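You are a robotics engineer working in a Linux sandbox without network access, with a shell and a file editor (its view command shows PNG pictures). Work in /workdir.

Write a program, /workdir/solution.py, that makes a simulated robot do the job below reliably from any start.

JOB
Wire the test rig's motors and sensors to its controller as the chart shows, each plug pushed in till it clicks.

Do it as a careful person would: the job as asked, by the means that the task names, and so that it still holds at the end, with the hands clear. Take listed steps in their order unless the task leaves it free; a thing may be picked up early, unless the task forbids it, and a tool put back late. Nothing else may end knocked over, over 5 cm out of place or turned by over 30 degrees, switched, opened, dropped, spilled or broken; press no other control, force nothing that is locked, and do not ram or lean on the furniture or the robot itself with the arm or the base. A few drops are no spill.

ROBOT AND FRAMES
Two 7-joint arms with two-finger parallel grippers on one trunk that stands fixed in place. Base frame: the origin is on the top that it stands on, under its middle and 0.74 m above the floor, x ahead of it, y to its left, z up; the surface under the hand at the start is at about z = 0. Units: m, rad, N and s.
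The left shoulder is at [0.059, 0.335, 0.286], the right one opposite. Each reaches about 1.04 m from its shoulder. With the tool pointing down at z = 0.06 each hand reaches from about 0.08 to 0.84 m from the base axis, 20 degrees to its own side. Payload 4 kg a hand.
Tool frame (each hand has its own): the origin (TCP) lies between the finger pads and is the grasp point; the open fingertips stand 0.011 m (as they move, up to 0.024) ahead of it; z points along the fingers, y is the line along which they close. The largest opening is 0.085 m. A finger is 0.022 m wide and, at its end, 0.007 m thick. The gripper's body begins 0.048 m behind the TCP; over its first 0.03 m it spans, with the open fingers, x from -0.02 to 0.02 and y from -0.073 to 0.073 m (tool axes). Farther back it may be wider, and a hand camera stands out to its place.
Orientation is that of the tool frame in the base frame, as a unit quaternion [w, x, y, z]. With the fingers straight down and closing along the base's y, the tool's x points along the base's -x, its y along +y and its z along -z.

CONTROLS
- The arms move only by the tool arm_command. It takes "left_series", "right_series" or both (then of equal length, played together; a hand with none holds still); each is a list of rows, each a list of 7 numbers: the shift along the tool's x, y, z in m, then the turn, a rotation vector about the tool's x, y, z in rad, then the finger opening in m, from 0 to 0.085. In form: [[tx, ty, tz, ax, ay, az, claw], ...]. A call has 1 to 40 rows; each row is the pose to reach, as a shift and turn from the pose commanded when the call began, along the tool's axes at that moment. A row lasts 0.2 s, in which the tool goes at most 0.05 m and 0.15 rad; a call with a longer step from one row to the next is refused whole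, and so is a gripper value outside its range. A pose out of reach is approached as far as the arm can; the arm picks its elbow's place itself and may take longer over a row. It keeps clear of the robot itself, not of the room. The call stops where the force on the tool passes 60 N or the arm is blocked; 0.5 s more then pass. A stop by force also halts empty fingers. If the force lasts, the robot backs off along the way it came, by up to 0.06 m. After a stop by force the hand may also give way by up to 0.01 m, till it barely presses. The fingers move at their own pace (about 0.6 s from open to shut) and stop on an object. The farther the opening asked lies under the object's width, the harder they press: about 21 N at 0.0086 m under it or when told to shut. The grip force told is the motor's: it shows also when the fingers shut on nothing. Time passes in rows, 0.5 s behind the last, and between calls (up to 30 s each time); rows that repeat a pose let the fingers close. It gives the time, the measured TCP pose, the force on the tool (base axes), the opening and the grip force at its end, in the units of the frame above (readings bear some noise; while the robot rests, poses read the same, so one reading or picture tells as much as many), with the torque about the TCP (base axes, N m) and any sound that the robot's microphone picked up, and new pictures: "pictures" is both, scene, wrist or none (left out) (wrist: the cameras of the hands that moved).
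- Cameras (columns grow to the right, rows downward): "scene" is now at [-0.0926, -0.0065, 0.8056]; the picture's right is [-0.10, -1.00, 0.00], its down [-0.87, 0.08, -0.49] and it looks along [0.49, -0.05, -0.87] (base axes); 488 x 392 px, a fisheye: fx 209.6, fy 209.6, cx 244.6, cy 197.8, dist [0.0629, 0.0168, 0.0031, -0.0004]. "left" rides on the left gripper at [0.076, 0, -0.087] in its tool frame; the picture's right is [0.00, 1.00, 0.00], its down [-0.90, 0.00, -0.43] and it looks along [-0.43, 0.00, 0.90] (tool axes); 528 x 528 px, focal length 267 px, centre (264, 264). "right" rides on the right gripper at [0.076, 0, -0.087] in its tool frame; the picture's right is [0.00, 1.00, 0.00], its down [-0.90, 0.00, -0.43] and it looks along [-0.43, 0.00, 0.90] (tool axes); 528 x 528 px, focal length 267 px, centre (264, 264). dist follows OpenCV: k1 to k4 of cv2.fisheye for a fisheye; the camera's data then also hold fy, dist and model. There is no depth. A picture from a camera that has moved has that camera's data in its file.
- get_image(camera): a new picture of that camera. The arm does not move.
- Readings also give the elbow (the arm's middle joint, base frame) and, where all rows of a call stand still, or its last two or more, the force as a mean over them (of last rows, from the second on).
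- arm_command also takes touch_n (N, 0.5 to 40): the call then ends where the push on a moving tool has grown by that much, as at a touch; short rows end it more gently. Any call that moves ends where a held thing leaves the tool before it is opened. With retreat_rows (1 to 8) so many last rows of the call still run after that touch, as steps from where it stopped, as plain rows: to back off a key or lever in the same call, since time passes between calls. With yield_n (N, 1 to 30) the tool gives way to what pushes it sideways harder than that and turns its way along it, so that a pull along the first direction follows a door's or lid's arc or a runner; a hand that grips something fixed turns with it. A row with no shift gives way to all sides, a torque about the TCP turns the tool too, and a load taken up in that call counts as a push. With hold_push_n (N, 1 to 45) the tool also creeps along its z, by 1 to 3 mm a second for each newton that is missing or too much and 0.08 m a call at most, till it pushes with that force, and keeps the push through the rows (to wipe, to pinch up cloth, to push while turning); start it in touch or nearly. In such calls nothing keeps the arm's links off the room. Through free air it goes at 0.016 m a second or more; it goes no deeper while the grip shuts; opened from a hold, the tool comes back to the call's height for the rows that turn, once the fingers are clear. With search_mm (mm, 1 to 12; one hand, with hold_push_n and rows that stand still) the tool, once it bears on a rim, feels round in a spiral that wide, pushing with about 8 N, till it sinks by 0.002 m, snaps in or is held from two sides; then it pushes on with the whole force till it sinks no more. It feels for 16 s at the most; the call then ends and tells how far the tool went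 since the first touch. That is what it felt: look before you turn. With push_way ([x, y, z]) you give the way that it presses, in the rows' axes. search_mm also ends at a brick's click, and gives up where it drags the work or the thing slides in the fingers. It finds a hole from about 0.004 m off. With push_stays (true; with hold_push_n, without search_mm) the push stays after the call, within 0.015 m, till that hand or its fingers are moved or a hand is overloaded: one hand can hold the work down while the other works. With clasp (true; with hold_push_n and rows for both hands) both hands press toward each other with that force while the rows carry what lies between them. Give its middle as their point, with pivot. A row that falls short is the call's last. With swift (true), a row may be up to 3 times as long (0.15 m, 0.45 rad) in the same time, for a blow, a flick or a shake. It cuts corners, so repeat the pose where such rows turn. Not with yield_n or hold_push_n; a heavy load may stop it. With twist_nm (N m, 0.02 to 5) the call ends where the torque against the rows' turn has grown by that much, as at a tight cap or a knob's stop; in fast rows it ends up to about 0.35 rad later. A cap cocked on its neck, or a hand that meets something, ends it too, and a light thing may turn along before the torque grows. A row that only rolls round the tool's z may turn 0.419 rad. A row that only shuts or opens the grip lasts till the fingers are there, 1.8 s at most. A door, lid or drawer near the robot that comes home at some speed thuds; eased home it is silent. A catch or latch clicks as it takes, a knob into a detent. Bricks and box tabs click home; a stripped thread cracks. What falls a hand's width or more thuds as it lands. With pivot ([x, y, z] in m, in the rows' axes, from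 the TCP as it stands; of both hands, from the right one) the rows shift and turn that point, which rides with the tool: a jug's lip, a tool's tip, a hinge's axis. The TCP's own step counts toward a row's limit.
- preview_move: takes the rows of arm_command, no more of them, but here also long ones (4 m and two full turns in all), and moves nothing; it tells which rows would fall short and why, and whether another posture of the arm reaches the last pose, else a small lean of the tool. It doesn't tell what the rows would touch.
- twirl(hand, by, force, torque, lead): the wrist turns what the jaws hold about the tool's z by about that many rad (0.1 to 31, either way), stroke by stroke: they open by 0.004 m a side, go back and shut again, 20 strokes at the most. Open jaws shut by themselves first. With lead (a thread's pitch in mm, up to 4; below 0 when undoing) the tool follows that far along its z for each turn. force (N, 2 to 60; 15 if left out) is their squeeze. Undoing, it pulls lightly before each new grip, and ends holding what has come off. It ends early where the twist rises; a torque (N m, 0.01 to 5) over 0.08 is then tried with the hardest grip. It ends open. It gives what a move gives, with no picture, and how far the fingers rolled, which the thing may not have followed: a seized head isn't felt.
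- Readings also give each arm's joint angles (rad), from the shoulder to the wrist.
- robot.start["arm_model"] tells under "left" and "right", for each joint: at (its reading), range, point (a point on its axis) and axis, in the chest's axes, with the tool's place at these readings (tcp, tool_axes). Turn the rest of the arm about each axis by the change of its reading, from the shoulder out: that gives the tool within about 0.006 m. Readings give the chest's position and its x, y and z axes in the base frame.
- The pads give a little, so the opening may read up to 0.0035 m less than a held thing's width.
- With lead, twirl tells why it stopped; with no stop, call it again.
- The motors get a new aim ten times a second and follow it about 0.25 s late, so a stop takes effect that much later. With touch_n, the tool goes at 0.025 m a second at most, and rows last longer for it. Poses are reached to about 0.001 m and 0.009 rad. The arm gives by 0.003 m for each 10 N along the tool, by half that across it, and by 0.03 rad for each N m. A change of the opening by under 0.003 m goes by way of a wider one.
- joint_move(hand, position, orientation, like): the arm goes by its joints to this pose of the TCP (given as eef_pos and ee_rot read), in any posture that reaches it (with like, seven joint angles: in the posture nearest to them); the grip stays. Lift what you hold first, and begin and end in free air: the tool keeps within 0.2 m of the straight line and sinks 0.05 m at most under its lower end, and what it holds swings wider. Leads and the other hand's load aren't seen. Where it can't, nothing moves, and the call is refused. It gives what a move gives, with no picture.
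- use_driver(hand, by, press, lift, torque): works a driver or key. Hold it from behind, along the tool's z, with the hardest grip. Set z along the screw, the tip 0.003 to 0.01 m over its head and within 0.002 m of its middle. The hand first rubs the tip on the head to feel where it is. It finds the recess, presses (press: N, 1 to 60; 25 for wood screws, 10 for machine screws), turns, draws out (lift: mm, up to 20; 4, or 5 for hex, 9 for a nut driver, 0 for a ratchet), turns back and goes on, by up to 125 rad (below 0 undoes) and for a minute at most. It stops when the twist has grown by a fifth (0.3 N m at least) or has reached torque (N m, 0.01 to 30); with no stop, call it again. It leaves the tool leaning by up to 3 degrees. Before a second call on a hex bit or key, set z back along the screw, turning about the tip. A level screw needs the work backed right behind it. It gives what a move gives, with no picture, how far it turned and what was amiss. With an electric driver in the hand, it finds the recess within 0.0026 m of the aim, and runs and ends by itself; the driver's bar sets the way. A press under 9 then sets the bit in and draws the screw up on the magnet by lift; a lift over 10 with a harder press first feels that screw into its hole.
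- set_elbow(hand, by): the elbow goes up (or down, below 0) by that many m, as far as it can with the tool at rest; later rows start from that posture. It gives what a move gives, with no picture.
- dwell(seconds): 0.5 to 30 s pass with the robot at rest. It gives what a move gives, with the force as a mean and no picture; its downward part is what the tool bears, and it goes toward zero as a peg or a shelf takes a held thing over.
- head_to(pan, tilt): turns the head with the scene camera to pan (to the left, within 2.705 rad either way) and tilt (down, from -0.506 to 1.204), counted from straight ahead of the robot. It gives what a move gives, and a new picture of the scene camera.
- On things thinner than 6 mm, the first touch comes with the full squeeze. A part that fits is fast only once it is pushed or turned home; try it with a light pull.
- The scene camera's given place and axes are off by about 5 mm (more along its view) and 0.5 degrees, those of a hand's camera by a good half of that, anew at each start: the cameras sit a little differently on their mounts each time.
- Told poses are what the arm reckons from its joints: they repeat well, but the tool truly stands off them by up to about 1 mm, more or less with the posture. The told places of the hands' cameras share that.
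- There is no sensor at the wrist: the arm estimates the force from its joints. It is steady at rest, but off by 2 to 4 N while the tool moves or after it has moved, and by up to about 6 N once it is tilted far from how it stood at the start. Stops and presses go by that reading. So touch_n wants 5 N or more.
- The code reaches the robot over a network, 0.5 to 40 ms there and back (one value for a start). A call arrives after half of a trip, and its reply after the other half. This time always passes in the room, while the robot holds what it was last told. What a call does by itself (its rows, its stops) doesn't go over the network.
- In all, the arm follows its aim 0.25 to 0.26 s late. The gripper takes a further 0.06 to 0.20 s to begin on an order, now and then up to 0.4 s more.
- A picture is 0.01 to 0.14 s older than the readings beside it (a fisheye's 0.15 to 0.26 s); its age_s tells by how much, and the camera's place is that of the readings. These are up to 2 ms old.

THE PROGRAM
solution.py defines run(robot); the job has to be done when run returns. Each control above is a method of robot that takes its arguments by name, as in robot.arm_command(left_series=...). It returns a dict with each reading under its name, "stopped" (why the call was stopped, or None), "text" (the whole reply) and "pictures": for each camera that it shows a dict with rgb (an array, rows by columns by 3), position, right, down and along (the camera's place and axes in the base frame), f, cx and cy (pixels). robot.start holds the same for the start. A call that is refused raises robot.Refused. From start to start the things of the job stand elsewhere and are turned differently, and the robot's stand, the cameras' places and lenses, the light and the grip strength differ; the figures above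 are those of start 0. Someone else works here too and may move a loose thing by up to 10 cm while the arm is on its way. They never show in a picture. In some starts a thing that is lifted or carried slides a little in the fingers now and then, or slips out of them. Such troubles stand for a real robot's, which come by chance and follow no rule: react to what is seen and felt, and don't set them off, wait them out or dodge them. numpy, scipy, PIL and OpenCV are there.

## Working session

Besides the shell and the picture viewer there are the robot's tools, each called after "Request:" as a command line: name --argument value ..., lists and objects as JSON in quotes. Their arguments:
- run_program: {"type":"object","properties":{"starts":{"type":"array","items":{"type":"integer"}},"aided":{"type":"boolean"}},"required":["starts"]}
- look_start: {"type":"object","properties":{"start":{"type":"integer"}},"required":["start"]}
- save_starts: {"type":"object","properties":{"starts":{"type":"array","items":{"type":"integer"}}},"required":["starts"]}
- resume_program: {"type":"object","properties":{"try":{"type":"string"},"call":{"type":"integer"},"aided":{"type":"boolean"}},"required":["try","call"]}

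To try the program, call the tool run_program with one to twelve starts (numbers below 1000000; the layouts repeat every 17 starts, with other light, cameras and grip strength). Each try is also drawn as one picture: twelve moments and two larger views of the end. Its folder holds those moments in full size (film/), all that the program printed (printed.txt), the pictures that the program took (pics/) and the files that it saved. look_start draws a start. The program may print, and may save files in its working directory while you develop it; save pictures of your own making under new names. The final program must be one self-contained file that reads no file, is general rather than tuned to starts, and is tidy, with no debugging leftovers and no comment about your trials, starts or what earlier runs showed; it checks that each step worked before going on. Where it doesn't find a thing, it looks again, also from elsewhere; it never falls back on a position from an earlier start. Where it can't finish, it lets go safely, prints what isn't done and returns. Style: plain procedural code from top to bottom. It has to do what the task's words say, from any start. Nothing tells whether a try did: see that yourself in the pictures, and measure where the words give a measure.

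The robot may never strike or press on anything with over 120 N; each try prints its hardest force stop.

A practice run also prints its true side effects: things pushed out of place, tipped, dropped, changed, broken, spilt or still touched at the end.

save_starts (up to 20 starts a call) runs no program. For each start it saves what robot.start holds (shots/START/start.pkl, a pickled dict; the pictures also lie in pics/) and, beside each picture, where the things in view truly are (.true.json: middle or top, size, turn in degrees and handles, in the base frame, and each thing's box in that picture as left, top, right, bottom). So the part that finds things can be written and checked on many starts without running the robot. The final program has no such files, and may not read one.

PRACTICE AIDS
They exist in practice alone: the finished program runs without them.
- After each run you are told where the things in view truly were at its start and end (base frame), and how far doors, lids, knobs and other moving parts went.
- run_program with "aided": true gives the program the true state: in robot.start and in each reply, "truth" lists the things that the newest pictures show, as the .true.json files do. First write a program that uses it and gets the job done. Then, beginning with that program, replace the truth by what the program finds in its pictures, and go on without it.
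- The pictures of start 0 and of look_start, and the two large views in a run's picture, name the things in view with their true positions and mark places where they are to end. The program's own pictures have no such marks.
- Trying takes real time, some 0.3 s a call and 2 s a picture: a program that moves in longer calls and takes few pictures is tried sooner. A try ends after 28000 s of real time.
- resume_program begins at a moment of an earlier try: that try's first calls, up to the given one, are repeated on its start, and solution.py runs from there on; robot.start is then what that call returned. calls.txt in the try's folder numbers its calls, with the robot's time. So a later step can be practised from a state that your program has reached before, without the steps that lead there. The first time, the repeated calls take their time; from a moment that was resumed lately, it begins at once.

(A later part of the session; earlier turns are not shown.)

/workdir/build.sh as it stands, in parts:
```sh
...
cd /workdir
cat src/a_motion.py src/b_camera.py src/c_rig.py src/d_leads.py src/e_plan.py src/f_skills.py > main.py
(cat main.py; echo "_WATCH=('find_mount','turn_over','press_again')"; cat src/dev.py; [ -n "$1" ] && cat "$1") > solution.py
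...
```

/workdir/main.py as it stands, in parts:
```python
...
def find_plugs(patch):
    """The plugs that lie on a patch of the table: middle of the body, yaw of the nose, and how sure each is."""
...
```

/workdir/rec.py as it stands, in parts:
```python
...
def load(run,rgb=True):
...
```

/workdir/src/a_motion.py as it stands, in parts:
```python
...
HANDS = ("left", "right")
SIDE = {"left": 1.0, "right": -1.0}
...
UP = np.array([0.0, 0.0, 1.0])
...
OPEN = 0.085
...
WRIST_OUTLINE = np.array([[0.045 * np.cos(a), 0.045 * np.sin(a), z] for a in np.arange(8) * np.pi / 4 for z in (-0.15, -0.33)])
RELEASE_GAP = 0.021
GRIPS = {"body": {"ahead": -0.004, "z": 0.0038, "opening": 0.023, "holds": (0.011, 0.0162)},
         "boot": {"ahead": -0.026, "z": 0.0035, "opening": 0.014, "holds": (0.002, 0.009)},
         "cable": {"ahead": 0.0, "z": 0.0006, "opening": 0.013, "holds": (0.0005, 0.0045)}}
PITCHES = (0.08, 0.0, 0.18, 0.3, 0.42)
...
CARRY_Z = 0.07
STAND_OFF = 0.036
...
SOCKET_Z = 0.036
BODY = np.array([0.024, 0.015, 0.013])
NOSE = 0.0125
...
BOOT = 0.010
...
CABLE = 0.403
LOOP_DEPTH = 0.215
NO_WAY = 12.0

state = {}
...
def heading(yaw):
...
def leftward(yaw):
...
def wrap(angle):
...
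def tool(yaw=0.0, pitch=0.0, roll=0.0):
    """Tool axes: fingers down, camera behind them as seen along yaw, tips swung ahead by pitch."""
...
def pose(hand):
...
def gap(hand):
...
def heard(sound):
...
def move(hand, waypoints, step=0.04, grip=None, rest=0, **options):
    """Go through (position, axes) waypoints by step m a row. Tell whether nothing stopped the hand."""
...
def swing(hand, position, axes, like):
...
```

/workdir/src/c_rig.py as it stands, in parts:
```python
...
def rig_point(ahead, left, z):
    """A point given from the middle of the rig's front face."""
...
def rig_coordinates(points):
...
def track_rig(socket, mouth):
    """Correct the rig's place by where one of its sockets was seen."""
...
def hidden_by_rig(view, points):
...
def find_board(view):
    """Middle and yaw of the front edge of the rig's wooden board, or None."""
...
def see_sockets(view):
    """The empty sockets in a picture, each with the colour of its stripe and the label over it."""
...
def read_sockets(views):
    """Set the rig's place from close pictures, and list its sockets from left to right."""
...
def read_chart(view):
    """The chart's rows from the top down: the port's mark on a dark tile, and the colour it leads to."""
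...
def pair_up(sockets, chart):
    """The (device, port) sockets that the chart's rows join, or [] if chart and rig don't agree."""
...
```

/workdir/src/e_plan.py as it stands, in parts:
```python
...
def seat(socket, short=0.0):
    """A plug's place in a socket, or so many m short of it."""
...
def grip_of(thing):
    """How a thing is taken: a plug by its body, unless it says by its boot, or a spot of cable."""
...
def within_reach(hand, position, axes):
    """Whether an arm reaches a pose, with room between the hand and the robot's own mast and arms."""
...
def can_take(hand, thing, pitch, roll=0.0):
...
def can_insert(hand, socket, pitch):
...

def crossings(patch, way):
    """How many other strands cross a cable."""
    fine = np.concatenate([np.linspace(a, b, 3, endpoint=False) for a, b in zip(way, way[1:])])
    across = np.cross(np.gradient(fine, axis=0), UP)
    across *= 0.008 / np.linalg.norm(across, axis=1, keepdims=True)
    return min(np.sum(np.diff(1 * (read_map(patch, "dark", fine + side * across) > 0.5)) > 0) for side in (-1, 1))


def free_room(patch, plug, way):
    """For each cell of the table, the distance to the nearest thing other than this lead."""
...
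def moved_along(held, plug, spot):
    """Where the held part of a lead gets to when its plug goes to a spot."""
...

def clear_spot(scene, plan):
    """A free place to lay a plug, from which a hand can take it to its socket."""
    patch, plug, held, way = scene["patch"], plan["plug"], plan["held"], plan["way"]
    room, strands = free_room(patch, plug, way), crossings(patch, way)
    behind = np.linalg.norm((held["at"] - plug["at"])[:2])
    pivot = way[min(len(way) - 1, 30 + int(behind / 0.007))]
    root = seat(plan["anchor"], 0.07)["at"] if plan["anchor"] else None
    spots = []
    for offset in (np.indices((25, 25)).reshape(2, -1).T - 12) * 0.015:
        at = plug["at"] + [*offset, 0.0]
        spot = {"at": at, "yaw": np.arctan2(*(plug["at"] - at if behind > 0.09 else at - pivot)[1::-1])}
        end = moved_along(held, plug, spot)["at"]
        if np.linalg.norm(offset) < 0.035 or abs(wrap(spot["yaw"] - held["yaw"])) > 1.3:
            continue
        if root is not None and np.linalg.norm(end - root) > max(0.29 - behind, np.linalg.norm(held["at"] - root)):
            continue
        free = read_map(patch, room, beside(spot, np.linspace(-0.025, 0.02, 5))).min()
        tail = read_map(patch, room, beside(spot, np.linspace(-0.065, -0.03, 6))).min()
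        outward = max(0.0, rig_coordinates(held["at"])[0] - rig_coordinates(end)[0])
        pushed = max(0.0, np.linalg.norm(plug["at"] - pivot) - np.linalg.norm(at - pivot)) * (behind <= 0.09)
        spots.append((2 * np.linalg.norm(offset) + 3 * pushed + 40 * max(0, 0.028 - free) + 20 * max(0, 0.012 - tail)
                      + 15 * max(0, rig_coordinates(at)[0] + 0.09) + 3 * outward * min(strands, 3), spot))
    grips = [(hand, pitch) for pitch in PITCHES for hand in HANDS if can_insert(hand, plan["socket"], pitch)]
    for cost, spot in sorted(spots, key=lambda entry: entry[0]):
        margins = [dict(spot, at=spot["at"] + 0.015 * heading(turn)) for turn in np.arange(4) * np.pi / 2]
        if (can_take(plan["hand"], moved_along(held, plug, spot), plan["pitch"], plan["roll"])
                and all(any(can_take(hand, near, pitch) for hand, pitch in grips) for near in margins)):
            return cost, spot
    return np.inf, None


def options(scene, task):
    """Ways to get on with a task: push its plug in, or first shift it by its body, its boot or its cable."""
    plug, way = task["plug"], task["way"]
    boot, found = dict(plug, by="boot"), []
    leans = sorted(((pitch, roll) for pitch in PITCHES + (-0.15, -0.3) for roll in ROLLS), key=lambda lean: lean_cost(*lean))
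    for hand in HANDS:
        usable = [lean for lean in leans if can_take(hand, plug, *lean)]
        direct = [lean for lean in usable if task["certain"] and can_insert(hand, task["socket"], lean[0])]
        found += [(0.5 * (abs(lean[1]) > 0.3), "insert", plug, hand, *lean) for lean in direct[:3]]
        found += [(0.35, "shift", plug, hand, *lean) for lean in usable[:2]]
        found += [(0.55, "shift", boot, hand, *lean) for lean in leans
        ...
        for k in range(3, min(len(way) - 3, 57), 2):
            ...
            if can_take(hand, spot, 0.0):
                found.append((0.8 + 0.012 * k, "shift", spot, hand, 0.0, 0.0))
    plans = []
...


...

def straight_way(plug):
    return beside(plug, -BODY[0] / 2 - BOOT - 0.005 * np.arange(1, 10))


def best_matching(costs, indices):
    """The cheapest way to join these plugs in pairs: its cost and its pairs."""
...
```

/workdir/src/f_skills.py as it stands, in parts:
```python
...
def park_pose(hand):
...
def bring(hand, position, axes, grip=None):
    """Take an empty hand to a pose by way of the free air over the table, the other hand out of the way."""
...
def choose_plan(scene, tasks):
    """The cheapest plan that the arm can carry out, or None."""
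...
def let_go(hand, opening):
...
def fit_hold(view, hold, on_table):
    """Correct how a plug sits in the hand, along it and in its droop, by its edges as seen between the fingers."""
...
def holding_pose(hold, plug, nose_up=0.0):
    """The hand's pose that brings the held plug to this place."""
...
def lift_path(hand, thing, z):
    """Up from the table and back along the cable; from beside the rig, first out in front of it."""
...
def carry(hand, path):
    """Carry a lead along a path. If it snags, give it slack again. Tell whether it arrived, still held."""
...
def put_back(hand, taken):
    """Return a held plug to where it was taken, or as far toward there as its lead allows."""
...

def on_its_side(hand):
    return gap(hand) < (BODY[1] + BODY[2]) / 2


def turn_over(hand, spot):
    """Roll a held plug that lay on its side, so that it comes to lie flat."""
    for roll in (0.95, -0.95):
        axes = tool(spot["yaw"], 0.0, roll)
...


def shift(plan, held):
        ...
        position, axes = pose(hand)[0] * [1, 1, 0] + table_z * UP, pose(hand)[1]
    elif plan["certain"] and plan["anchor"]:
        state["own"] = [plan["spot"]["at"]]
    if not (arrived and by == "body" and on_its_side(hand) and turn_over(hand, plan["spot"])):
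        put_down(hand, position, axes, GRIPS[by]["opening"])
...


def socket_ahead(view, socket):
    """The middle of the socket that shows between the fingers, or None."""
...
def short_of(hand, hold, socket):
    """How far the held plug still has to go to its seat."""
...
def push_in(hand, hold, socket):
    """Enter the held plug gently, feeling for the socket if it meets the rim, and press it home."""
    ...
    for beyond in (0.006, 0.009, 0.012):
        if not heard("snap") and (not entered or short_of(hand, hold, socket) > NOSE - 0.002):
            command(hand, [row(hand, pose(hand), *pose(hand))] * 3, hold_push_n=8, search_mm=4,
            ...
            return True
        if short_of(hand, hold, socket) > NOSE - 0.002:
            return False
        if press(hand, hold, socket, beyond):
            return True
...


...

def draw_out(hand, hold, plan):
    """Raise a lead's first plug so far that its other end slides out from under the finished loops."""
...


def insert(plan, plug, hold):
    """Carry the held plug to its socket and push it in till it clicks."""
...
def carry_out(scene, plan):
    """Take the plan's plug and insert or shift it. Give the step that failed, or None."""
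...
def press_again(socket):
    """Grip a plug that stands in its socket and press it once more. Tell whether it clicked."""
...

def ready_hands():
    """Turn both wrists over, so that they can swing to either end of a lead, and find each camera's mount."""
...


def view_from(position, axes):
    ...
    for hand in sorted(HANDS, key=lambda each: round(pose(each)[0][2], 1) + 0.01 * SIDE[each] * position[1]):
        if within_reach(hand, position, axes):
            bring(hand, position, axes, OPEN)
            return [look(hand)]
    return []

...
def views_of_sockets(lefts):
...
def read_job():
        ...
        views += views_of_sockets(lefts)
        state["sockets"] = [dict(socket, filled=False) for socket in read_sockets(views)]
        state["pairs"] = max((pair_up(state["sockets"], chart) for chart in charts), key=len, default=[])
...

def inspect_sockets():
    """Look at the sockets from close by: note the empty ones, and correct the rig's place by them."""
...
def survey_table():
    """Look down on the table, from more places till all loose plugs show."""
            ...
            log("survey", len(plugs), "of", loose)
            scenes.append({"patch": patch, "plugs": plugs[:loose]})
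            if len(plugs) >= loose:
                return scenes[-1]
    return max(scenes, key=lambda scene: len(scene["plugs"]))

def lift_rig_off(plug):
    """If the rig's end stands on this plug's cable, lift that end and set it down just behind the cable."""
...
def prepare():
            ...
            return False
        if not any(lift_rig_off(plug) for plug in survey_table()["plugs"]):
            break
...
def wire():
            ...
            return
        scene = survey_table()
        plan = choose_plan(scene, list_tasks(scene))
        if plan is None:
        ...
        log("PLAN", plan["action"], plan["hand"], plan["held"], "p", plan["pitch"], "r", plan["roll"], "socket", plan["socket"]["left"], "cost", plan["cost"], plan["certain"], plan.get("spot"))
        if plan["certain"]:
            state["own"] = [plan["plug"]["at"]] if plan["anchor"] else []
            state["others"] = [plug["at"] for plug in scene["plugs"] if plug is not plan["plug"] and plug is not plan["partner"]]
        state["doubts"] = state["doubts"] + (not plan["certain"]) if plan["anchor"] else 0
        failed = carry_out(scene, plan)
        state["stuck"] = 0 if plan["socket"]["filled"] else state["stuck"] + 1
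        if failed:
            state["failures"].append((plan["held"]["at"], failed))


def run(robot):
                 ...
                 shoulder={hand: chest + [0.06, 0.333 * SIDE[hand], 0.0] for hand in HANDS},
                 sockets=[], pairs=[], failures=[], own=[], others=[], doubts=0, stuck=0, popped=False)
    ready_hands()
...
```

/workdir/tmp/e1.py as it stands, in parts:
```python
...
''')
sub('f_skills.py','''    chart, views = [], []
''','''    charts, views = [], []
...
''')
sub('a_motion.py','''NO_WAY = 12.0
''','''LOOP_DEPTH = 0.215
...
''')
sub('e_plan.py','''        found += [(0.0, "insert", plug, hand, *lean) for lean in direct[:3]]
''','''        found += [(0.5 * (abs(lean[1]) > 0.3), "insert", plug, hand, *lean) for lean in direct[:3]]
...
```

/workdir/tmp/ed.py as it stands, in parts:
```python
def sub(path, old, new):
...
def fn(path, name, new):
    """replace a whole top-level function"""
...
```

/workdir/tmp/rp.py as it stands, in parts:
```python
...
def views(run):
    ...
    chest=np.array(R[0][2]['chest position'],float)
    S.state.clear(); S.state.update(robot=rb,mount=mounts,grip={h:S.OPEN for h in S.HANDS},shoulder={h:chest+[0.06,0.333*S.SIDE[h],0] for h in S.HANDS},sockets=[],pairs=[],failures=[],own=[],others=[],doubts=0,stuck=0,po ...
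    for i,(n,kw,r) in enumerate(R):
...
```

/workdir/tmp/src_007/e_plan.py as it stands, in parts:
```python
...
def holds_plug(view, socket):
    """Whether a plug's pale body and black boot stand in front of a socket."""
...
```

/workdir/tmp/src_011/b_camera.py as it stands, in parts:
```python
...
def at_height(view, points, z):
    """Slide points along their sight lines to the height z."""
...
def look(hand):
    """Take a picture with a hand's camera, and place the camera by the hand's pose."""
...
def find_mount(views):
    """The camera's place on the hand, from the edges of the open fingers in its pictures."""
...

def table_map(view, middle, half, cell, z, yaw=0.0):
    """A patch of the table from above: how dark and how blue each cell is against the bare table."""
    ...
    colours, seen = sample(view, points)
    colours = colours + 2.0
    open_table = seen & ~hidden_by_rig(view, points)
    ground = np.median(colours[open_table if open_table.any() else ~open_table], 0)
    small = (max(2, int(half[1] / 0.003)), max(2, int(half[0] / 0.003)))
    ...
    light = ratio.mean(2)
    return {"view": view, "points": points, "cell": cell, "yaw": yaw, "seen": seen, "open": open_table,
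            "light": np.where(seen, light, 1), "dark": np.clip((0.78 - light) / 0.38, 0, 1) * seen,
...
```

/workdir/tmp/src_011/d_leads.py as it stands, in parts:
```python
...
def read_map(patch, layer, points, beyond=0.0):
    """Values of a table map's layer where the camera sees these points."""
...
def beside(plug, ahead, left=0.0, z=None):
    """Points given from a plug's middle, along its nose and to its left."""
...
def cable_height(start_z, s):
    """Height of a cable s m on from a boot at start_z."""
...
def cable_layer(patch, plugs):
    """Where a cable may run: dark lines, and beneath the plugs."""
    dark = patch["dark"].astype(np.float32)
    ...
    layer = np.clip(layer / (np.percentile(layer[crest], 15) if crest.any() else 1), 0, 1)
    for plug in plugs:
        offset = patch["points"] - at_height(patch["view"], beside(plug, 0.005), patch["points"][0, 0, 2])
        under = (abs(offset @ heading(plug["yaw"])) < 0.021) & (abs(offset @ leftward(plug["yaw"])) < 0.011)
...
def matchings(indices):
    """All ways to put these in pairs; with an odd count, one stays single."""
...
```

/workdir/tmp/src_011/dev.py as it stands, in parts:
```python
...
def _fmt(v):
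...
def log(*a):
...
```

View /workdir/tmp/g.png

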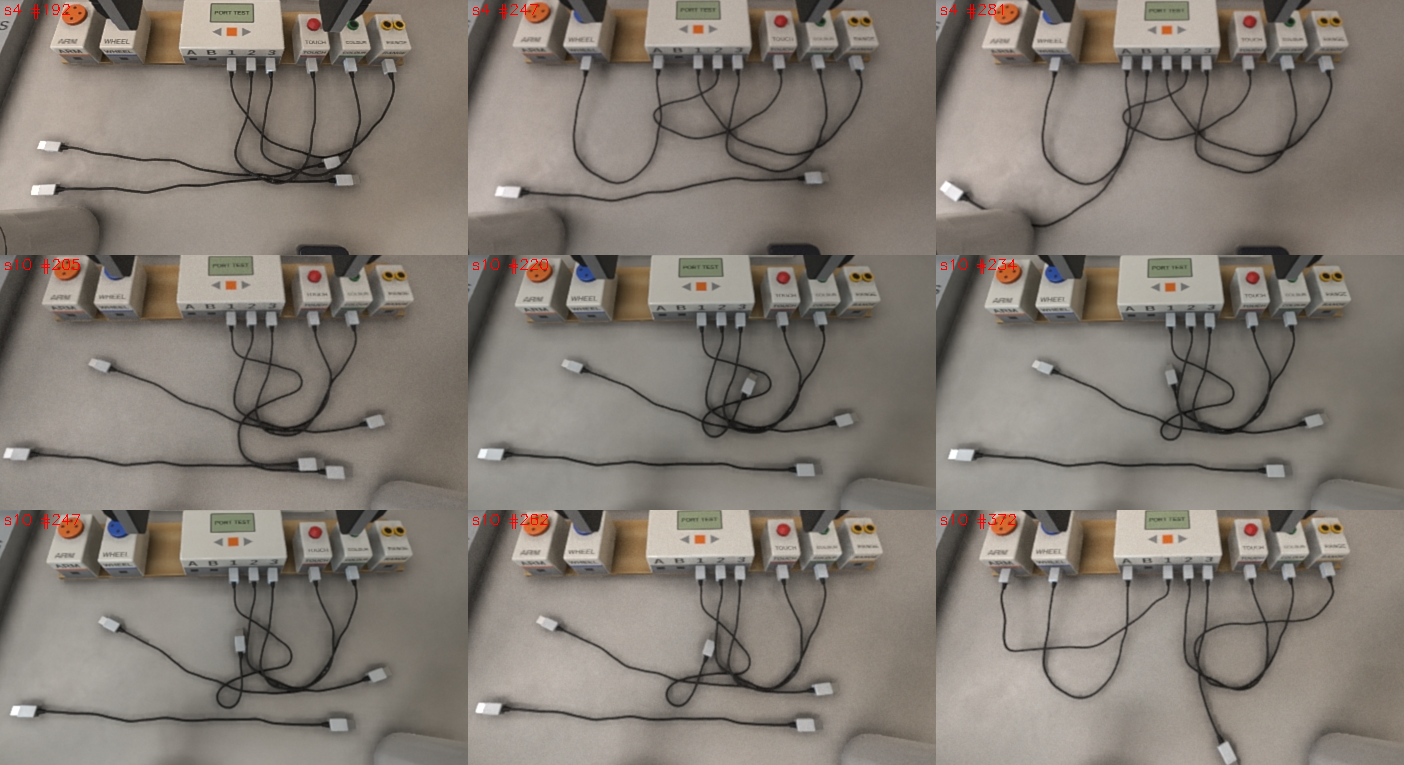

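```bash
cd /workdir && cat > tmp/t13.py <<'E'
import sys,glob; sys.path.insert(0,'/workdir')
from rec import *
np.set_printoptions(precision=2)
for d in sorted(glob.glob('/workdir/runs/01[012]_*')):
    R=pickle.load(open(d+'/rec.pkl','rb')); o=[]
    for i,(n,kw,r) in enumerate(R[:30]):
        if n=='joint_move':
            h=kw['hand']
            if 'refused' in r: o.append(h[0]+':X'); continue
            q=np.array(r[h+'_joint angles']); q2=np.array(R[i+1][2][h+'_joint angles'])
            o.append('%s %s>%s'%(h[0],q[[0,1,2,4,5,6]],q2[[1,2,4,5]]))
    print(d[-11:],' '.join(o))
print(R[0][2]['arm_model']['left'])
E
python tmp/t13.py
```

```text
/010_start0 l:X l:X l [ 0.04  0.25 -0.76 -2.97 -1.77 -0.74]>[ 0.05 -0.61 -2.89 -1.27] r:X r [-0.41  0.39 -1.11 -2.78 -1.73 -0.6 ]>[ 0.11 -1.15 -2.77 -1.29]
/010_start1 l [-0.18  0.28 -0.66 -2.97 -1.69 -0.43]>[ 0.04 -0.62 -2.89 -1.26] r:X r:X r:X r [-0.29  0.47 -0.84 -2.75 -2.05 -0.31]>[ 0.07 -0.9  -2.84 -1.28]
010_start10 l [-0.19  0.28 -0.68 -2.96 -1.69 -0.44]>[ 0.06 -0.64 -2.88 -1.28] r [-0.19  0.28 -0.67 -2.96 -1.69 -0.44]>[ 0.05 -0.63 -2.89 -1.26]
010_start11 l:X l [-0.02  0.25 -0.41 -3.05 -1.68 -0.37]>[ 0.04 -0.39 -2.91 -1.26] r:X r:X r [ 0.02  0.25 -0.78 -2.96 -1.77 -0.75]>[ 0.05 -0.63 -2.88 -1.26]
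/010_start2 l [-0.2   0.29 -0.7  -2.96 -1.7  -0.45]>[ 0.05 -0.66 -2.89 -1.27] r:X r:X r [ 0.04  0.24 -0.77 -2.96 -1.77 -0.75]>[ 0.05 -0.62 -2.9  -1.27]
/010_start4 l [-0.2   0.29 -0.68 -2.96 -1.69 -0.45]>[ 0.04 -0.64 -2.91 -1.26] r [-0.2   0.29 -0.69 -2.96 -1.69 -0.45]>[ 0.05 -0.65 -2.9  -1.27]
/010_start7 l:X l:X l [ 0.04  0.24 -0.74 -2.98 -1.77 -0.74]>[ 0.06 -0.6  -2.88 -1.28] r [-0.18  0.28 -0.65 -2.97 -1.68 -0.43]>[ 0.05 -0.62 -2.88 -1.28]
/010_start9 l:X l [-0.27  0.31 -0.81 -2.91 -1.7  -0.49]>[ 0.07 -0.78 -2.88 -1.27] r [-0.2   0.28 -0.68 -2.96 -1.69 -0.44]>[ 0.05 -0.65 -2.88 -1.27]
/011_start0 l:X l:X l [ 0.03  0.25 -0.77 -2.97 -1.77 -0.74]>[ 0.05 -0.62 -2.89 -1.27] r:X r [-0.41  0.39 -1.11 -2.79 -1.73 -0.6 ]>[ 0.11 -1.15 -2.77 -1.28]
/011_start1 l [-0.21  0.29 -0.7  -2.96 -1.69 -0.44]>[ 0.05 -0.66 -2.88 -1.27] r:X r:X r:X r [-0.29  0.47 -0.85 -2.74 -2.05 -0.31]>[ 0.08 -0.92 -2.83 -1.28]
011_start10 l [-0.2   0.29 -0.7  -2.96 -1.69 -0.45]>[ 0.05 -0.66 -2.88 -1.27] r [-0.18  0.28 -0.66 -2.97 -1.69 -0.44]>[ 0.05 -0.62 -2.9  -1.26]
011_start11 l:X l [-0.03  0.25 -0.43 -3.04 -1.68 -0.37]>[ 0.04 -0.4  -2.92 -1.26] r:X r:X r [ 0.02  0.25 -0.79 -2.96 -1.77 -0.76]>[ 0.06 -0.64 -2.88 -1.27]
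/011_start2 l [-0.21  0.28 -0.69 -2.96 -1.69 -0.44]>[ 0.06 -0.66 -2.87 -1.28] r:X r:X r [ 0.04  0.24 -0.76 -2.97 -1.77 -0.75]>[ 0.06 -0.62 -2.9  -1.27]
/011_start4 l:X l [ 2.75 -0.28  2.26 -2.92 -1.68 -0.44]>[-0.18  1.46 -2.62 -1.33] r [-0.2   0.29 -0.7  -2.95 -1.69 -0.45]>[ 0.05 -0.66 -2.89 -1.26]
/011_start7 l:X l:X l [ 0.05  0.25 -0.74 -2.97 -1.77 -0.75]>[ 0.05 -0.6  -2.91 -1.26] r [-0.19  0.28 -0.68 -2.96 -1.69 -0.44]>[ 0.05 -0.64 -2.89 -1.27]
/011_start9 l:X l [-0.26  0.31 -0.81 -2.91 -1.7  -0.49]>[ 0.06 -0.77 -2.88 -1.27] r [-0.19  0.28 -0.67 -2.97 -1.69 -0.44]>[ 0.05 -0.63 -2.89 -1.26]
012_start10 l [-0.2   0.29 -0.69 -2.96 -1.69 -0.44]>[ 0.05 -0.65 -2.89 -1.26] r [-0.18  0.28 -0.66 -2.97 -1.69 -0.44]>[ 0.05 -0.62 -2.9  -1.27]
012_start12 l:X l [ 2.75 -0.28  2.27 -2.93 -1.69 -0.44]>[-0.21  1.4  -2.56 -1.34] r [-0.21  0.29 -0.7  -2.95 -1.69 -0.45]>[ 0.05 -0.66 -2.89 -1.27]
012_start13 l [-0.2   0.28 -0.68 -2.96 -1.69 -0.44]>[ 0.06 -0.64 -2.88 -1.28] r [-0.17  0.28 -0.64 -2.97 -1.68 -0.43]>[ 0.05 -0.61 -2.9  -1.27]
012_start14 l [-0.2   0.29 -0.69 -2.96 -1.69 -0.45]>[ 0.05 -0.66 -2.88 -1.26] r:X r:X r [ 0.02  0.25 -0.78 -2.97 -1.77 -0.75]>[ 0.05 -0.63 -2.88 -1.27]
012_start15 l:X l:X l [ 0.05  0.25 -0.75 -2.97 -1.78 -0.75]>[ 0.04 -0.6  -2.9  -1.25] r [-0.17  0.28 -0.64 -2.97 -1.69 -0.43]>[ 0.04 -0.6  -2.9  -1.26]
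012_start16 l [-0.21  0.29 -0.7  -2.95 -1.69 -0.45]>[ 0.05 -0.66 -2.89 -1.26] r [-0.2   0.29 -0.69 -2.96 -1.69 -0.44]>[ 0.05 -0.65 -2.88 -1.27]
/012_start3 l [-0.19  0.28 -0.68 -2.96 -1.69 -0.44]>[ 0.05 -0.64 -2.89 -1.27] r [-0.17  0.28 -0.65 -2.97 -1.69 -0.44]>[ 0.05 -0.61 -2.9  -1.27]
/012_start4 l [-0.2   0.29 -0.68 -2.96 -1.69 -0.45]>[ 0.04 -0.64 -2.91 -1.26] r [-0.19  0.29 -0.68 -2.96 -1.69 -0.45]>[ 0.04 -0.64 -2.9  -1.25]
/012_start5 l:X l:X l [ 0.04  0.24 -0.76 -2.97 -1.77 -0.75]>[ 0.05 -0.61 -2.89 -1.27] r:X r [-0.16  0.27 -0.62 -2.98 -1.68 -0.42]>[ 0.05 -0.59 -2.89 -1.27]
/012_start6 l:X l [-0.01  0.25 -0.39 -3.04 -1.68 -0.37]>[ 0.04 -0.37 -2.92 -1.26] r [-0.2   0.29 -0.68 -2.96 -1.69 -0.45]>[ 0.05 -0.65 -2.89 -1.27]
/012_start8 l [-0.19  0.28 -0.68 -2.96 -1.69 -0.44]>[ 0.05 -0.63 -2.9  -1.27] r [-0.21  0.28 -0.7  -2.96 -1.69 -0.45]>[ 0.06 -0.66 -2.88 -1.28]
{'at': [0.06004, 0.3283, -0.54402, 1.54409, 0.17296, 1.31685, 2.51851], 'range': [[-3.05433, 3.05433], [-2.19911, 2.19911], [-3.05433, 3.05433], [0.03491, 2.53073], [-3.05433, 3.05433], [-2.04204, 2.04204], [-3.05433, 3.05433]], 'point': [[0.06, 0.33, -0.1283], [0.0603, 0.3354, 0.0], [0.1284, 0.3377, 0.1992], [0.1926, 0.3283, 0.3994], [0.353, 0.2052, 0.3483], [0.4361, 0.1452, 0.3217], [0.4361, 0.1449, 0.1543]], 'axis': [[0.0, 0.0, -1.0], [0.0599, 0.9982, 0.0], [0.3218, -0.0193, 0.9466], [0.5404, 0.8247, -0.1669], [0.7858, -0.5656, -0.2504], [0.5841, 0.8117, -0.0003], [0.0005, -0.0008, -1.0]], 'slides': [False, False, False, False, False, False, False], 'tcp': [0.4362, 0.1448, 0.0122], 'tool_axes': [[-1.0, 0.0007, -0.0005], [0.0007, 1.0, -0.0008], [0.0005, -0.0008, -1.0]]}
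```

```bash
cd /workdir && cp -r src tmp/src_012 && cat > tmp/e2.py <<'E'
import sys; sys.path.insert(0,'/workdir/tmp')
from ed import *
sub('a_motion.py','LOOP_DEPTH = 0.215\n','')
sub('a_motion.py','RELEASE_GAP = 0.021\n','RELEASE_GAP = 0.021\nPOST_RADIUS = 0.055\n')
sub('b_camera.py','''    colours = colours + 2.0
    open_table = seen & ~hidden_by_rig(view, points)
''','''    colours, seen, on_table = colours + 2.0, seen & ~hidden_by_posts(view, points), ~hidden_by_rig(view, points)
    open_table = seen & on_table
''')
sub('b_camera.py','''"yaw": yaw, "seen": seen, "open": open_table,''','''"yaw": yaw, "unseen": on_table & ~seen, "open": open_table,''')
sub('b_camera.py','''def table_map(''','''def hidden_by_posts(view, points):
    """Whether the posts that the arms stand on hide these points."""
    rays = (points - view["position"])[..., :2]
    hidden = np.zeros(points.shape[:-1], bool)
    for shoulder in state["shoulder"].values():
        post = (shoulder - view["position"])[:2]
        nearest = np.clip(rays @ post / (np.sum(rays ** 2, -1) + 1e-9), 0, 1)[..., None] * rays
        hidden |= np.linalg.norm(nearest - post, axis=-1) < POST_RADIUS
    return hidden


def table_map(''')
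sub('d_leads.py','''    """Where a cable may run: dark lines, and beneath the plugs."""''','''    """Where a cable may run: dark lines, beneath the plugs and out of sight."""''')
sub('d_leads.py','''    for plug in plugs:
        offset = patch["points"] - at_height''','''    layer[patch["unseen"]] = 0.55
    for plug in plugs:
        offset = patch["points"] - at_height''')
fn('d_leads.py','trace','''
def way_back(history, index):
    """The points of the way that ends at this index of a search's last step."""
    way = []
    for points, parents in history[::-1]:
        way.append(points[index])
        index = parents[index]
    return np.array(way[::-1])


def trace(patch, layer, start, ends):
    """Follow the cable from a plug's boot. Give the cost and way to each of the ends, and the likeliest way of all."""
    step, boot = 0.005, -BODY[0] / 2 - BOOT
    bends = np.array([-0.36, -0.24, -0.14, -0.065, 0, 0.065, 0.14, 0.24, 0.36])
    at, yaw = np.tile(beside(start, boot), (3, 1)), start["yaw"] + np.pi + np.array([-0.15, 0.0, 0.15])
    cost, history = np.zeros(3), []
    best = [(NO_WAY, None)] * len(ends)
    for count in range(1, int((CABLE + 0.05) / step)):
        parents = np.repeat(np.arange(len(at)), len(bends))
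        bend = np.tile(bends, len(at))
        z = cable_height(start["at"][2], count * step)
        yaw = yaw[parents] + bend
        run = np.sqrt(step ** 2 - (z - at[0, 2]) ** 2)
        at = np.stack([at[parents, 0] + run * np.cos(yaw), at[parents, 1] + run * np.sin(yaw), np.full(len(yaw), z)], 1)
        cost = cost[parents] + 1.2 * (1 - read_map(patch, layer, at)) ** 2 + (bend / 0.55) ** 2
        order = np.argsort(cost)
        order = order[cost[order] < cost[order[0]] + 7]
        cells = np.round(at[order, :2] / 0.0015) @ [1e6, 1e3] + np.round(wrap(yaw[order]) / 0.1)
        keep = order[np.sort(np.unique(cells, return_index=True)[1])[:1500]]
        at, yaw, cost = at[keep], yaw[keep], cost[keep]
        history.append((at, parents[keep]))
        if count * step < CABLE - 0.05:
            continue
        for k, end in enumerate(ends):
            miss = at_height(patch["view"], at, end["at"][2]) - beside(end, boot)
            ahead, left = miss @ heading(end["yaw"]), miss @ leftward(end["yaw"])
            spread = 0.009 + 0.2 * (start["at"][2] + end["at"][2] - BODY[2])
            total = (cost + (left / 0.004) ** 2 + (ahead / 0.008) ** 2 + (wrap(yaw - end["yaw"]) / 0.5) ** 2
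                     + 0.5 * ((count * step - ahead - CABLE) / spread) ** 2)
            if total.min() < best[k][0]:
                best[k] = (total.min(), way_back(history, total.argmin()))
    return best, way_back(history[:int(CABLE / step)], 0)
''')
s=open('/workdir/src/e_plan.py').read()
a=s.index('def straight_way(')
s=s[:a]+'''def best_matching(costs, without=()):
    """The cheapest way to join the plugs in pairs, but for some: its cost and its pairs."""
    indices = [index for index in range(len(costs)) if index not in without]
    return min((sum(costs[pair] for pair in pairs), pairs) for pairs in matchings(indices))


def least_sum(costs):
    return costs[linear_sum_assignment(costs)].sum()


def recall(known, plugs):
    """The odds against each plug being the one sought, from (plug, odds) as they were known before."""
    moves, odds = np.zeros((max(len(known), len(plugs)), len(plugs))), np.zeros(max(len(known), len(plugs)))
    for j, (before, odds[j]) in enumerate(known):
        moves[j] = [2 * np.log1p(np.sum((plug["at"] - before["at"]) ** 2) / 0.01 ** 2) for plug in plugs]
    return np.array([min(odds[j] + moves[j, k] + least_sum(np.delete(np.delete(moves, j, 0), k, 1)) for j in range(len(odds)))
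                     for k in range(len(plugs))]) - least_sum(moves)


def plug_at_end(way):
    """Where an unseen plug should lie, at the start of this way."""
    yaw = np.arctan2(*(way[0] - way[4])[1::-1])
    return {"at": way[0] * [1, 1, 0] + (BODY[0] / 2 + BOOT) * heading(yaw) + BODY[2] / 2 * UP, "yaw": yaw}


def finishing_task(scene, anchor, socket):
    """Find the free end of the lead that sits in one socket of a pair, by its cable and by what has moved."""
    plugs, task = scene["plugs"], {"socket": socket, "anchor": anchor, "known": anchor["known"], "certain": False, "cost": 0.0}
    traced, likeliest = trace(scene["patch"], scene["layer"], seat(anchor), plugs)
    unseen = dict(task, plug=plug_at_end(likeliest[::-1]), way=likeliest[::-1])
    if not plugs:
        return unseen
    recalled = recall(anchor["known"], plugs)
    odds = np.array([traced[k][0] + 0.5 * best_matching(scene["costs"], [k])[0] for k in range(len(plugs))]) + recalled
    k, odds = odds.argmin(), odds - odds.min()
    cost, way = traced[k]
    log("totals", np.sort(odds)[1:3], cost, recalled[k])
    if way is None and scene["missing"] and recalled[k] > 2.5:
        return unseen
    certain = np.sum(odds < 3) == 1 and cost + recalled[k] < NO_WAY + 2.5 and (way is not None or not scene["missing"])
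    if certain or not scene["missing"]:
        task["known"] = list(zip(plugs, np.minimum(odds if certain else recalled - recalled.min(), 12)))
    return dict(task, plug=plugs[k], way=scene["likeliest"][k] if way is None else way[::-1],
                certain=certain or state["doubts"] > 5)


def starting_task(scene, k, pair, side):
    """The first end of a loose lead. The device's end comes first, and so do leads that finished loops would bury."""
    plugs, costs = scene["plugs"], scene["costs"]
    odds = np.array([np.inf if j == k else costs[k, j] + best_matching(costs, [k, j])[0] for j in range(len(plugs))])
    odds -= best_matching(costs)[0]
    way = scene["traced"][k][odds.argmin()][1] if odds.min() < 1 else None
    way = scene["likeliest"][k] if way is None else way
    ahead, left, _ = rig_coordinates(np.array([plugs[k]["at"], *way]))
    socket = pair[0] if side * (left[0] - left[-1]) > 0 else pair[1]
    pushed = max(0.0, 0.31 - np.linalg.norm(way[-1] - seat(socket, 0.05)["at"]))
    cost = (3 * pushed + 20 * np.clip(-ahead.max(), 0.03, 0.08) - 12 * ahead.mean() + 1.5 * (ahead[-1] > -0.015)
            + 2.0 * (socket is pair[1]))
    known = [(plugs[j], min(odds[j], 8.0)) for j in range(len(plugs)) if j != k]
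    return {"plug": plugs[k], "way": way, "socket": socket, "anchor": None, "known": known, "certain": True, "cost": cost}


def list_tasks(scene):
    """What could be done next: the free end of a half-wired lead, else the first end of a loose one."""
    patch, plugs = scene["patch"], scene["plugs"]
    scene["layer"] = cable_layer(patch, plugs)
    traces = [trace(patch, scene["layer"], plug, plugs) for plug in plugs]
    scene["traced"], scene["likeliest"] = [each[0] for each in traces], [each[1] for each in traces]
    costs = np.array([[cost for cost, _ in each] for each in scene["traced"]])
    scene["costs"] = (costs + costs.T) / 2
    begun = [pair if pair[0]["filled"] else pair[::-1] for pair in state["pairs"] if pair[0]["filled"] != pair[1]["filled"]]
    tasks = [finishing_task(scene, *pair) for pair in begun]
    for side in () if begun else (1, -1):
        waiting = [(device, port) for device, port in state["pairs"]
                   if side * (device["left"] - port["left"]) > 0 and not device["filled"]]
        for k in range(len(plugs) if waiting else 0):
            task = starting_task(scene, k, max(waiting, key=lambda pair: side * pair[1]["left"]), side)
            tasks.append(dict(task, cost=task["cost"] - 0.6 * len(waiting)))
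    return tasks
'''
open('/workdir/src/e_plan.py','w').write(s)
sub('e_plan.py','''(0.5 * (abs(lean[1]) > 0.3), "insert"''','''(1.0 * (abs(lean[1]) > 0.3), "insert"''')
sub('f_skills.py','''    elif plan["certain"] and plan["anchor"]:
        state["own"] = [plan["spot"]["at"]]
''','''    else:
        plan["plug"].update(plan["spot"])
''')
fn('f_skills.py','draw_out','')
sub('f_skills.py','''            scenes.append({"patch": patch, "plugs": plugs[:loose]})''','''            scenes.append({"patch": patch, "plugs": plugs[:loose], "missing": len(plugs) < loose})''')
sub('f_skills.py','''dict(socket, filled=False)''','''dict(socket, filled=False, known=[])''')
sub('f_skills.py','''        if plan["certain"]:
            state["own"] = [plan["plug"]["at"]] if plan["anchor"] else []
            state["others"] = [plug["at"] for plug in scene["plugs"] if plug is not plan["plug"] and plug is not plan["partner"]]
        state["doubts"] = state["doubts"] + (not plan["certain"]) if plan["anchor"] else 0
        failed = carry_out(scene, plan)
        state["stuck"] = 0 if plan["socket"]["filled"] else state["stuck"] + 1
        if failed:
            state["failures"].append((plan["held"]["at"], failed))
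''','''        (plan["anchor"] or plan["socket"])["known"] = plan["known"]
        failed = carry_out(scene, plan)
        state.update(stuck=state["stuck"] + 1, doubts=state["doubts"] + (not plan["certain"]))
        if failed:
            state["failures"].append((plan["held"]["at"], failed))
        elif plan["socket"]["filled"]:
            state.update(stuck=0, doubts=0)
            if plan["anchor"]:
                plan["anchor"]["known"] = plan["socket"]["known"] = []
''')
sub('f_skills.py','own=[], others=[], ','')
fn('f_skills.py','ready_hands','''
def flip_wrist(hand):
    """Turn a wrist over, so that the hand can swing to either end of a lead, and park it."""
    for elbow in (-0.8, -0.4, -1.2):
        for x, y, z in ((0.45, 0.22, 0.42), (0.38, 0.12, 0.45), (0.50, 0.30, 0.50), (0.42, 0.30, 0.38), (0.52, 0.16, 0.46)):
            try:
                swing(hand, [x, y * SIDE[hand], z], tool(), [0.0, 0.3, elbow, 1.3, -2.9, -1.6, -0.5])
            except state["robot"].Refused:
                continue
            move(hand, [park_pose(hand)], rest=1)
            joints = state["last"][hand + "_joint angles"]
            if joints[2] < 0.3 and joints[5] < 0:
                return
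    move(hand, [park_pose(hand)], rest=1)


def ready_hands():
    """Bring both arms into their working posture, and find each camera's mount."""
    for hand in sorted(HANDS, key=lambda each: -SIDE[each] * pose(each)[0][1]):
        move(hand, [(np.array([0.42, 0.24 * SIDE[hand], 0.42]), tool())], grip=OPEN)
    for hand in HANDS:
        first = look(hand)
        flip_wrist(hand)
        state["mount"][hand] = find_mount([first, look(hand)])
''')
sub('f_skills.py','''        if within_reach(hand, position, axes):
            bring(hand, position, axes, OPEN)
            return [look(hand)]
''','''        if within_reach(hand, position, axes) and bring(hand, position, axes, OPEN):
            return [look(hand)]
''')
E
python tmp/e2.py && grep -n '"seen"' src/*.py
```

```text
(no output)
```

```bash
cd /workdir && cat > tmp/e3.py <<'E'
import sys; sys.path.insert(0,'/workdir/tmp')
from ed import *
fn('e_plan.py','crossings','''
def alongside(patch, way, offset):
    """Where it is dark to the left and to the right of a cable."""
    fine = np.concatenate([np.linspace(a, b, 3, endpoint=False) for a, b in zip(way, way[1:])])
    across = np.cross(np.gradient(fine, axis=0), UP)
    across *= offset / np.linalg.norm(across, axis=1, keepdims=True)
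    return 1 * (read_map(patch, "dark", np.array([fine + across, fine - across])) > 0.5)


def crossings(patch, way):
    """How many other strands cross a cable."""
    return np.sum(np.diff(alongside(patch, way, 0.008)) > 0, 1).min()
''')
fn('e_plan.py','clear_spot','''
def clear_spot(scene, plan):
    """A free place to lay a plug, from which a hand can take it to its socket."""
    patch, plug, held, way = scene["patch"], plan["plug"], plan["held"], plan["way"]
    room, strands = free_room(patch, plug, way), crossings(patch, way)
    behind = np.linalg.norm((held["at"] - plug["at"])[:2])
    pivot = way[min(len(way) - 1, 30 + int(behind / 0.007))]
    root = seat(plan["anchor"], 0.07)["at"] if plan["anchor"] else None
    spots = []
    for offset in (np.indices((25, 25)).reshape(2, -1).T - 12) * 0.015:
        at = plug["at"] + [*offset, 0.0]
        natural = np.arctan2(*(plug["at"] - at if behind > 0.09 else at - pivot)[1::-1])
        for bend in (0.0,) if grip_of(held) == "cable" else (0.0, 0.5, -0.5):
            spot = {"at": at, "yaw": natural + bend}
            end = moved_along(held, plug, spot)["at"]
            if np.linalg.norm(offset) < 0.035 or abs(wrap(spot["yaw"] - held["yaw"])) > 1.3 + abs(bend):
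                continue
            if root is not None and np.linalg.norm(end - root) > max(0.29 - behind, np.linalg.norm(held["at"] - root)):
                continue
            free = read_map(patch, room, beside(spot, np.linspace(-0.025, 0.02, 5))).min()
            tail = read_map(patch, room, beside(spot, np.linspace(-0.065, -0.03, 6))).min()
            outward = max(0.0, rig_coordinates(held["at"])[0] - rig_coordinates(end)[0])
            pushed = max(0.0, np.linalg.norm(plug["at"] - pivot) - np.linalg.norm(at - pivot)) * (behind <= 0.09)
            cost = (2 * np.linalg.norm(offset) + 3 * pushed + 40 * max(0, 0.028 - free) + 20 * max(0, 0.012 - tail)
                    + 15 * max(0, rig_coordinates(at)[0] + 0.09) + 3 * outward * min(strands, 3) + 0.4 * abs(bend))
            spots.append((cost, spot, natural + bend / 2))
    grips = [(hand, pitch) for pitch in PITCHES for hand in HANDS if can_insert(hand, plan["socket"], pitch)]
    for cost, spot, sprung in sorted(spots, key=lambda entry: entry[0]):
        margins = [{"at": spot["at"] + 0.015 * heading(turn), "yaw": sprung} for turn in np.arange(4) * np.pi / 2]
        if (can_take(plan["hand"], moved_along(held, plug, spot), plan["pitch"], plan["roll"])
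                and all(any(can_take(hand, near, pitch) for hand, pitch in grips) for near in margins)):
            return cost, spot
    return np.inf, None
''')
sub('e_plan.py','''                found.append((0.8 + 0.012 * k, "shift", spot, hand, 0.0, 0.0))''','''                company = alongside(scene["patch"], way[max(k - 7, 2):k + 8], 0.0055).mean()
                found.append((0.8 + 0.012 * k + 5 * company, "shift", spot, hand, 0.0, 0.0))''')
sub('f_skills.py','''    for roll in (0.95, -0.95):''','''    for roll in (-0.95, 0.95) if state["stuck"] % 2 else (0.95, -0.95):''')
sub('f_skills.py','''def on_its_side(hand):''','''def holds_plug(hand):
    return gap(hand) > GRIPS["body"]["holds"][0]


def on_its_side(hand):''')
sub('f_skills.py','''        if short_of(hand, hold, socket) > NOSE - 0.002:
            return False
        if press''','''        if short_of(hand, hold, socket) > NOSE - 0.002 or not holds_plug(hand):
            return False
        if press''')
sub('f_skills.py','''        if not heard("snap") and (not entered or''','''        if holds_plug(hand) and not heard("snap") and (not entered or''')
fn('f_skills.py','insert','''
def aim(hand, hold, socket):
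    """With the held plug before its socket, find the socket and the plug's hold anew. Give that hold."""
    position, axes = pose(hand)
    for back in (0.0, 0.012):
        move(hand, [(position - back * heading(state["rig"]["yaw"]) + 0.5 * back * UP, axes)], step=0.01)
        view = look(hand)
        mouth = socket_ahead(view, socket)
        log("mouth", None if mouth is None else (np.array(rig_coordinates(mouth))[:2] - [0, socket["left"]]) * 1000)
        if mouth is not None:
            track_rig(socket, mouth)
            break
    now = fit_hold(view, hold, False)
    slid = np.linalg.norm(now["middle"] - hold["middle"]) + 0.02 * np.linalg.norm(now["nose"] - hold["nose"])
    return now if slid > 0.002 else hold


def insert(plan, plug, hold):
    """Carry the held plug to its socket and push it in till it clicks."""
    hand, socket, taken = plan["hand"], plan["socket"], pose(plan["hand"])
    position, axes = holding_pose(hold, seat(socket, STAND_OFF))
    arrived = (carry(hand, lift_path(hand, plug, CARRY_Z))
               and carry(hand, [(position + (CARRY_Z - SOCKET_Z) * UP, axes), (position, axes)]))
    log("gap", gap(hand))
    socket["filled"] = arrived and push_in(hand, aim(hand, hold, socket), socket)
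    log("END", socket["filled"])
    if socket["filled"]:
        let_go(hand, RELEASE_GAP)
    else:
        lost = arrived and not holds_plug(hand)
        put_back(hand, taken)
        if lost and not any(each is socket for each, _ in empty_sockets([socket["left"]])):
            socket["filled"] = press_again(socket)
    return socket["filled"]
''')
fn('f_skills.py','inspect_sockets','''
def empty_sockets(lefts):
    """Look at the sockets from close by. Give those that are empty, each with where it was seen."""
    found = []
    for view in views_of_sockets(lefts):
        for seen in see_sockets(view):
            ahead, left, _ = rig_coordinates(seen["at"])
            socket = min(state["sockets"], key=lambda each: abs(each["left"] - left))
            if np.hypot(ahead, left - socket["left"]) < 0.012:
                log("empty", socket["left"], socket["filled"], ahead, left - socket["left"])
                found.append((socket, seen["at"]))
    return found


def inspect_sockets():
    """Note which sockets are empty, and correct the rig's place by them. After a pop, find the plug that gave."""
    popped, state["popped"] = state["popped"], False
    for socket, mouth in empty_sockets((0.18, 0.0, -0.18)):
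        popped = popped and not socket["filled"]
        socket["filled"] = False
        track_rig(socket, mouth)
    for socket in state["sockets"]:
        if popped and socket["filled"]:
            popped = not press_again(socket)
''')
sub('f_skills.py','''    return max(scenes, key=lambda scene: len(scene["plugs"]))''','''    return max(scenes, key=lambda scene: len(scene["plugs"]), default=None)''')
sub('f_skills.py','''        if not any(lift_rig_off(plug) for plug in survey_table()["plugs"]):''','''        scene = survey_table()
        if scene is None or not any(lift_rig_off(plug) for plug in scene["plugs"]):''')
sub('f_skills.py','''plan = choose_plan(scene, list_tasks(scene))''','''plan = scene and choose_plan(scene, list_tasks(scene))''')
E
python tmp/e3.py && ./build.sh && sed -i 's/failures=\[\],own=\[\],others=\[\],/failures=[],/' tmp/rp.py && ls -t tmp/*.py | head -8 && cat tmp/t12.py
```

```text
tmp/rp.py
tmp/e3.py
tmp/e2.py
tmp/t13.py
tmp/t12.py
tmp/mix.py
tmp/lg.py
tmp/e1.py
from rp import *
import glob
D={h:[] for h in S.HANDS}
for d in sorted(glob.glob('/workdir/runs/01[12]_start*')):
    if d.endswith(('012_start12','011_start4')): continue
    R=load(d.split('/')[-1],False)
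    for n,kw,r in R[12:]:
        if 'left_eef_pos' not in r: continue
        for h in S.HANDS:
            p,ax=pose(r,h)
            if p[2]<0.12:
                yaw=np.arctan2(ax[1,1],ax[0,1])-np.pi/2; w=p-S.WRIST*ax[:,2]-np.array([0.06,0.333*S.SIDE[h],0.286])
                yaw=S.wrap(yaw+S.SIDE[h]*1.3)-S.SIDE[h]*1.3
                D[h].append([yaw,np.arctan2(w[1],w[0]),np.linalg.norm(w),*r[h+'_joint angles']])
print([ (j['range']) for j in R[0][2]['arm_model']['left']['joints']] if 'joints' in R[0][2]['arm_model']['left'] else R[0][2]['arm_model']['left'])
for h in S.HANDS:
    A=np.array(D[h]); X=np.c_[np.ones(len(A)),A[:,:3]]; c=np.linalg.lstsq(X,A[:,9],rcond=None)[0]
    print(h,len(A),'q7 fit',c,'res',np.std(X@c-A[:,9]),abs(X@c-A[:,9]).max(),'yaw',A[:,0].min(),A[:,0].max(),'az',A[:,1].min(),A[:,1].max(),'dist',A[:,2].min(),A[:,2].max()); print('  qmin',A[:,3:].min(0),'qmax',A[:,3:].max(0))
```

```bash
cd /workdir/tmp && cat > replay.py <<'E'
# replay.py RUN [from to]: run the planner on a run's overviews (no preview)
from rp import *
import time
def setup(run):
    V=views(run); keys=sorted(V); log=open(f'/workdir/runs/{run}/log.txt').read()
    first=int(re.search(r'#(\d+) t\d+ PLAN',log).group(1))
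    ov=[i for i in keys if V[i]['tcp'][2]>0.3 and V[i]['tcp'][0]<0.33 and abs(V[i]['tool'][2,2])>0.98]
    S.state['rig']=S.find_board(V[[i for i in ov if i<first][-1]])
    cl=[i for i in keys if i<first and abs(V[i]['tcp'][2]-0.13)<0.01][-3:]
    ch=[i for i in keys if i<cl[0]][-1]
    S.state['sockets']=[dict(s,filled=False,known=[]) for s in S.read_sockets([V[i] for i in cl])]
    S.state['pairs']=S.pair_up(S.state['sockets'],S.read_chart(V[ch]))
    ev=[]
    for l in log.split('\n'):
        m=re.match(r'#(\d+) t\d+ PLAN.* socket (\S+)',l)
        if m: cur=float(m.group(2))
        m=re.match(r'#(\d+) t\d+ END True',l)
        if m: ev.append((int(m.group(1)),cur))
    return V,[i for i in ov if i>cl[-1]],ev
def scene_at(V,i,ev):
    for s in S.state['sockets']: s['filled']=any(j<i and abs(l-s['left'])<0.012 for j,l in ev)
    view=V[i]; b=S.find_board(view)
    patch=S.table_map(view,S.rig_point(-0.14,0,0),(0.23,0.52),0.0015,S.BODY[2]/2)
    seated=[S.seat(s)['at'] for s in S.state['sockets'] if s['filled']]
    plugs=[p for p in S.find_plugs(patch) if all(np.linalg.norm(S.at_height(view,p['at'],S.SOCKET_Z)-at)>0.014 for at in seated)]
    loose=10-len(seated)
    return dict(patch=patch,plugs=plugs[:loose],missing=len(plugs)<loose)
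if __name__=='__main__':
    run=sys.argv[1]; a=int(sys.argv[2]) if len(sys.argv)>2 else 0; b=int(sys.argv[3]) if len(sys.argv)>3 else 9999
    V,ov,ev=setup(run); S.would_reach=lambda *a:True; S.park=lambda h:None; S.log=lambda *a:print('   ',' '.join(S._fmt(x) for x in a))
    for i in ov:
        if not a<=i<=b: continue
        t=time.time(); sc=scene_at(V,i,ev); ts=S.list_tasks(sc); t1=time.time(); p=S.choose_plan(sc,ts)
        if p is None: print(i,'NO PLAN'); continue
        (p['anchor'] or p['socket'])['known']=p['known']
        print(i,p['action'],p['hand'],S._fmt(p['held']),p['pitch'],p['roll'],'s %.3f c %.2f'%(p['socket']['left'],p['cost']),p['certain'],S._fmt(p.get('spot')),'t %.1f %.1f'%(t1-t,time.time()-t1))
E
python replay.py 012_start10 180 270; python replay.py 012_start4 240 285
```

```text
184 insert right {at:[0.2688 0.2401 0.0065] yaw:1.4194 sure:0.9509} 0.08 0.0 s 0.183 c 1.93 True None t 2.5 0.5
    totals [ 7.001 13.349] 4.3983 0.0000
205 shift left {at:[ 0.1269 -0.2012  0.0065] yaw:-1.5708 sure:0.9959} 0.08 0.0 s -0.267 c 0.98 True {at:[ 0.2469 -0.1262  0.0065] yaw:-0.2478} t 2.4 0.8
    totals [12.1314 16.8364] 12.0000 0.0000
220 insert right {at:[ 0.2319 -0.1679  0.0065] yaw:-0.5127 sure:0.9681} 0.0 -0.1 s -0.267 c 0.25 True None t 2.4 0.1
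    totals [17.7222 17.7222] 12.0000 0.0000
234 insert right {at:[ 0.2484 -0.0947  0.0065] yaw:0.2727 sure:0.8025} 0.0 0.0 s -0.267 c 0.45 True None t 2.4 0.0
    totals [ 8.6801 17.7053] 12.0000 0.0000
247 insert right {at:[ 0.2292 -0.1031  0.0065] yaw:0.0450 sure:0.9496} 0.0 0.0 s -0.267 c 0.26 True None t 2.5 0.0
    totals [ 5.7038 17.7515] 12.0000 0.0000
262 insert right {at:[ 0.2223 -0.1082  0.0065] yaw:-0.3177 sure:0.8570} 0.0 0.0 s -0.267 c 0.28 True None t 2.4 0.1
247 insert left {at:[ 0.1443 -0.0663  0.0065] yaw:-1.5408 sure:0.9796} 0.08 0.0 s 0.036 c 5.64 True None t 1.6 1.6
    totals [] 5.3951 0.0000
271 NO PLAN
    totals [] 5.1025 0.0000
273 NO PLAN
    totals [] 5.1448 0.0000
275 NO PLAN
    totals [] 5.2698 0.0000
277 NO PLAN
    totals [] 5.3251 0.0000
279 NO PLAN
    totals [] 5.2759 0.0000
281 NO PLAN
```

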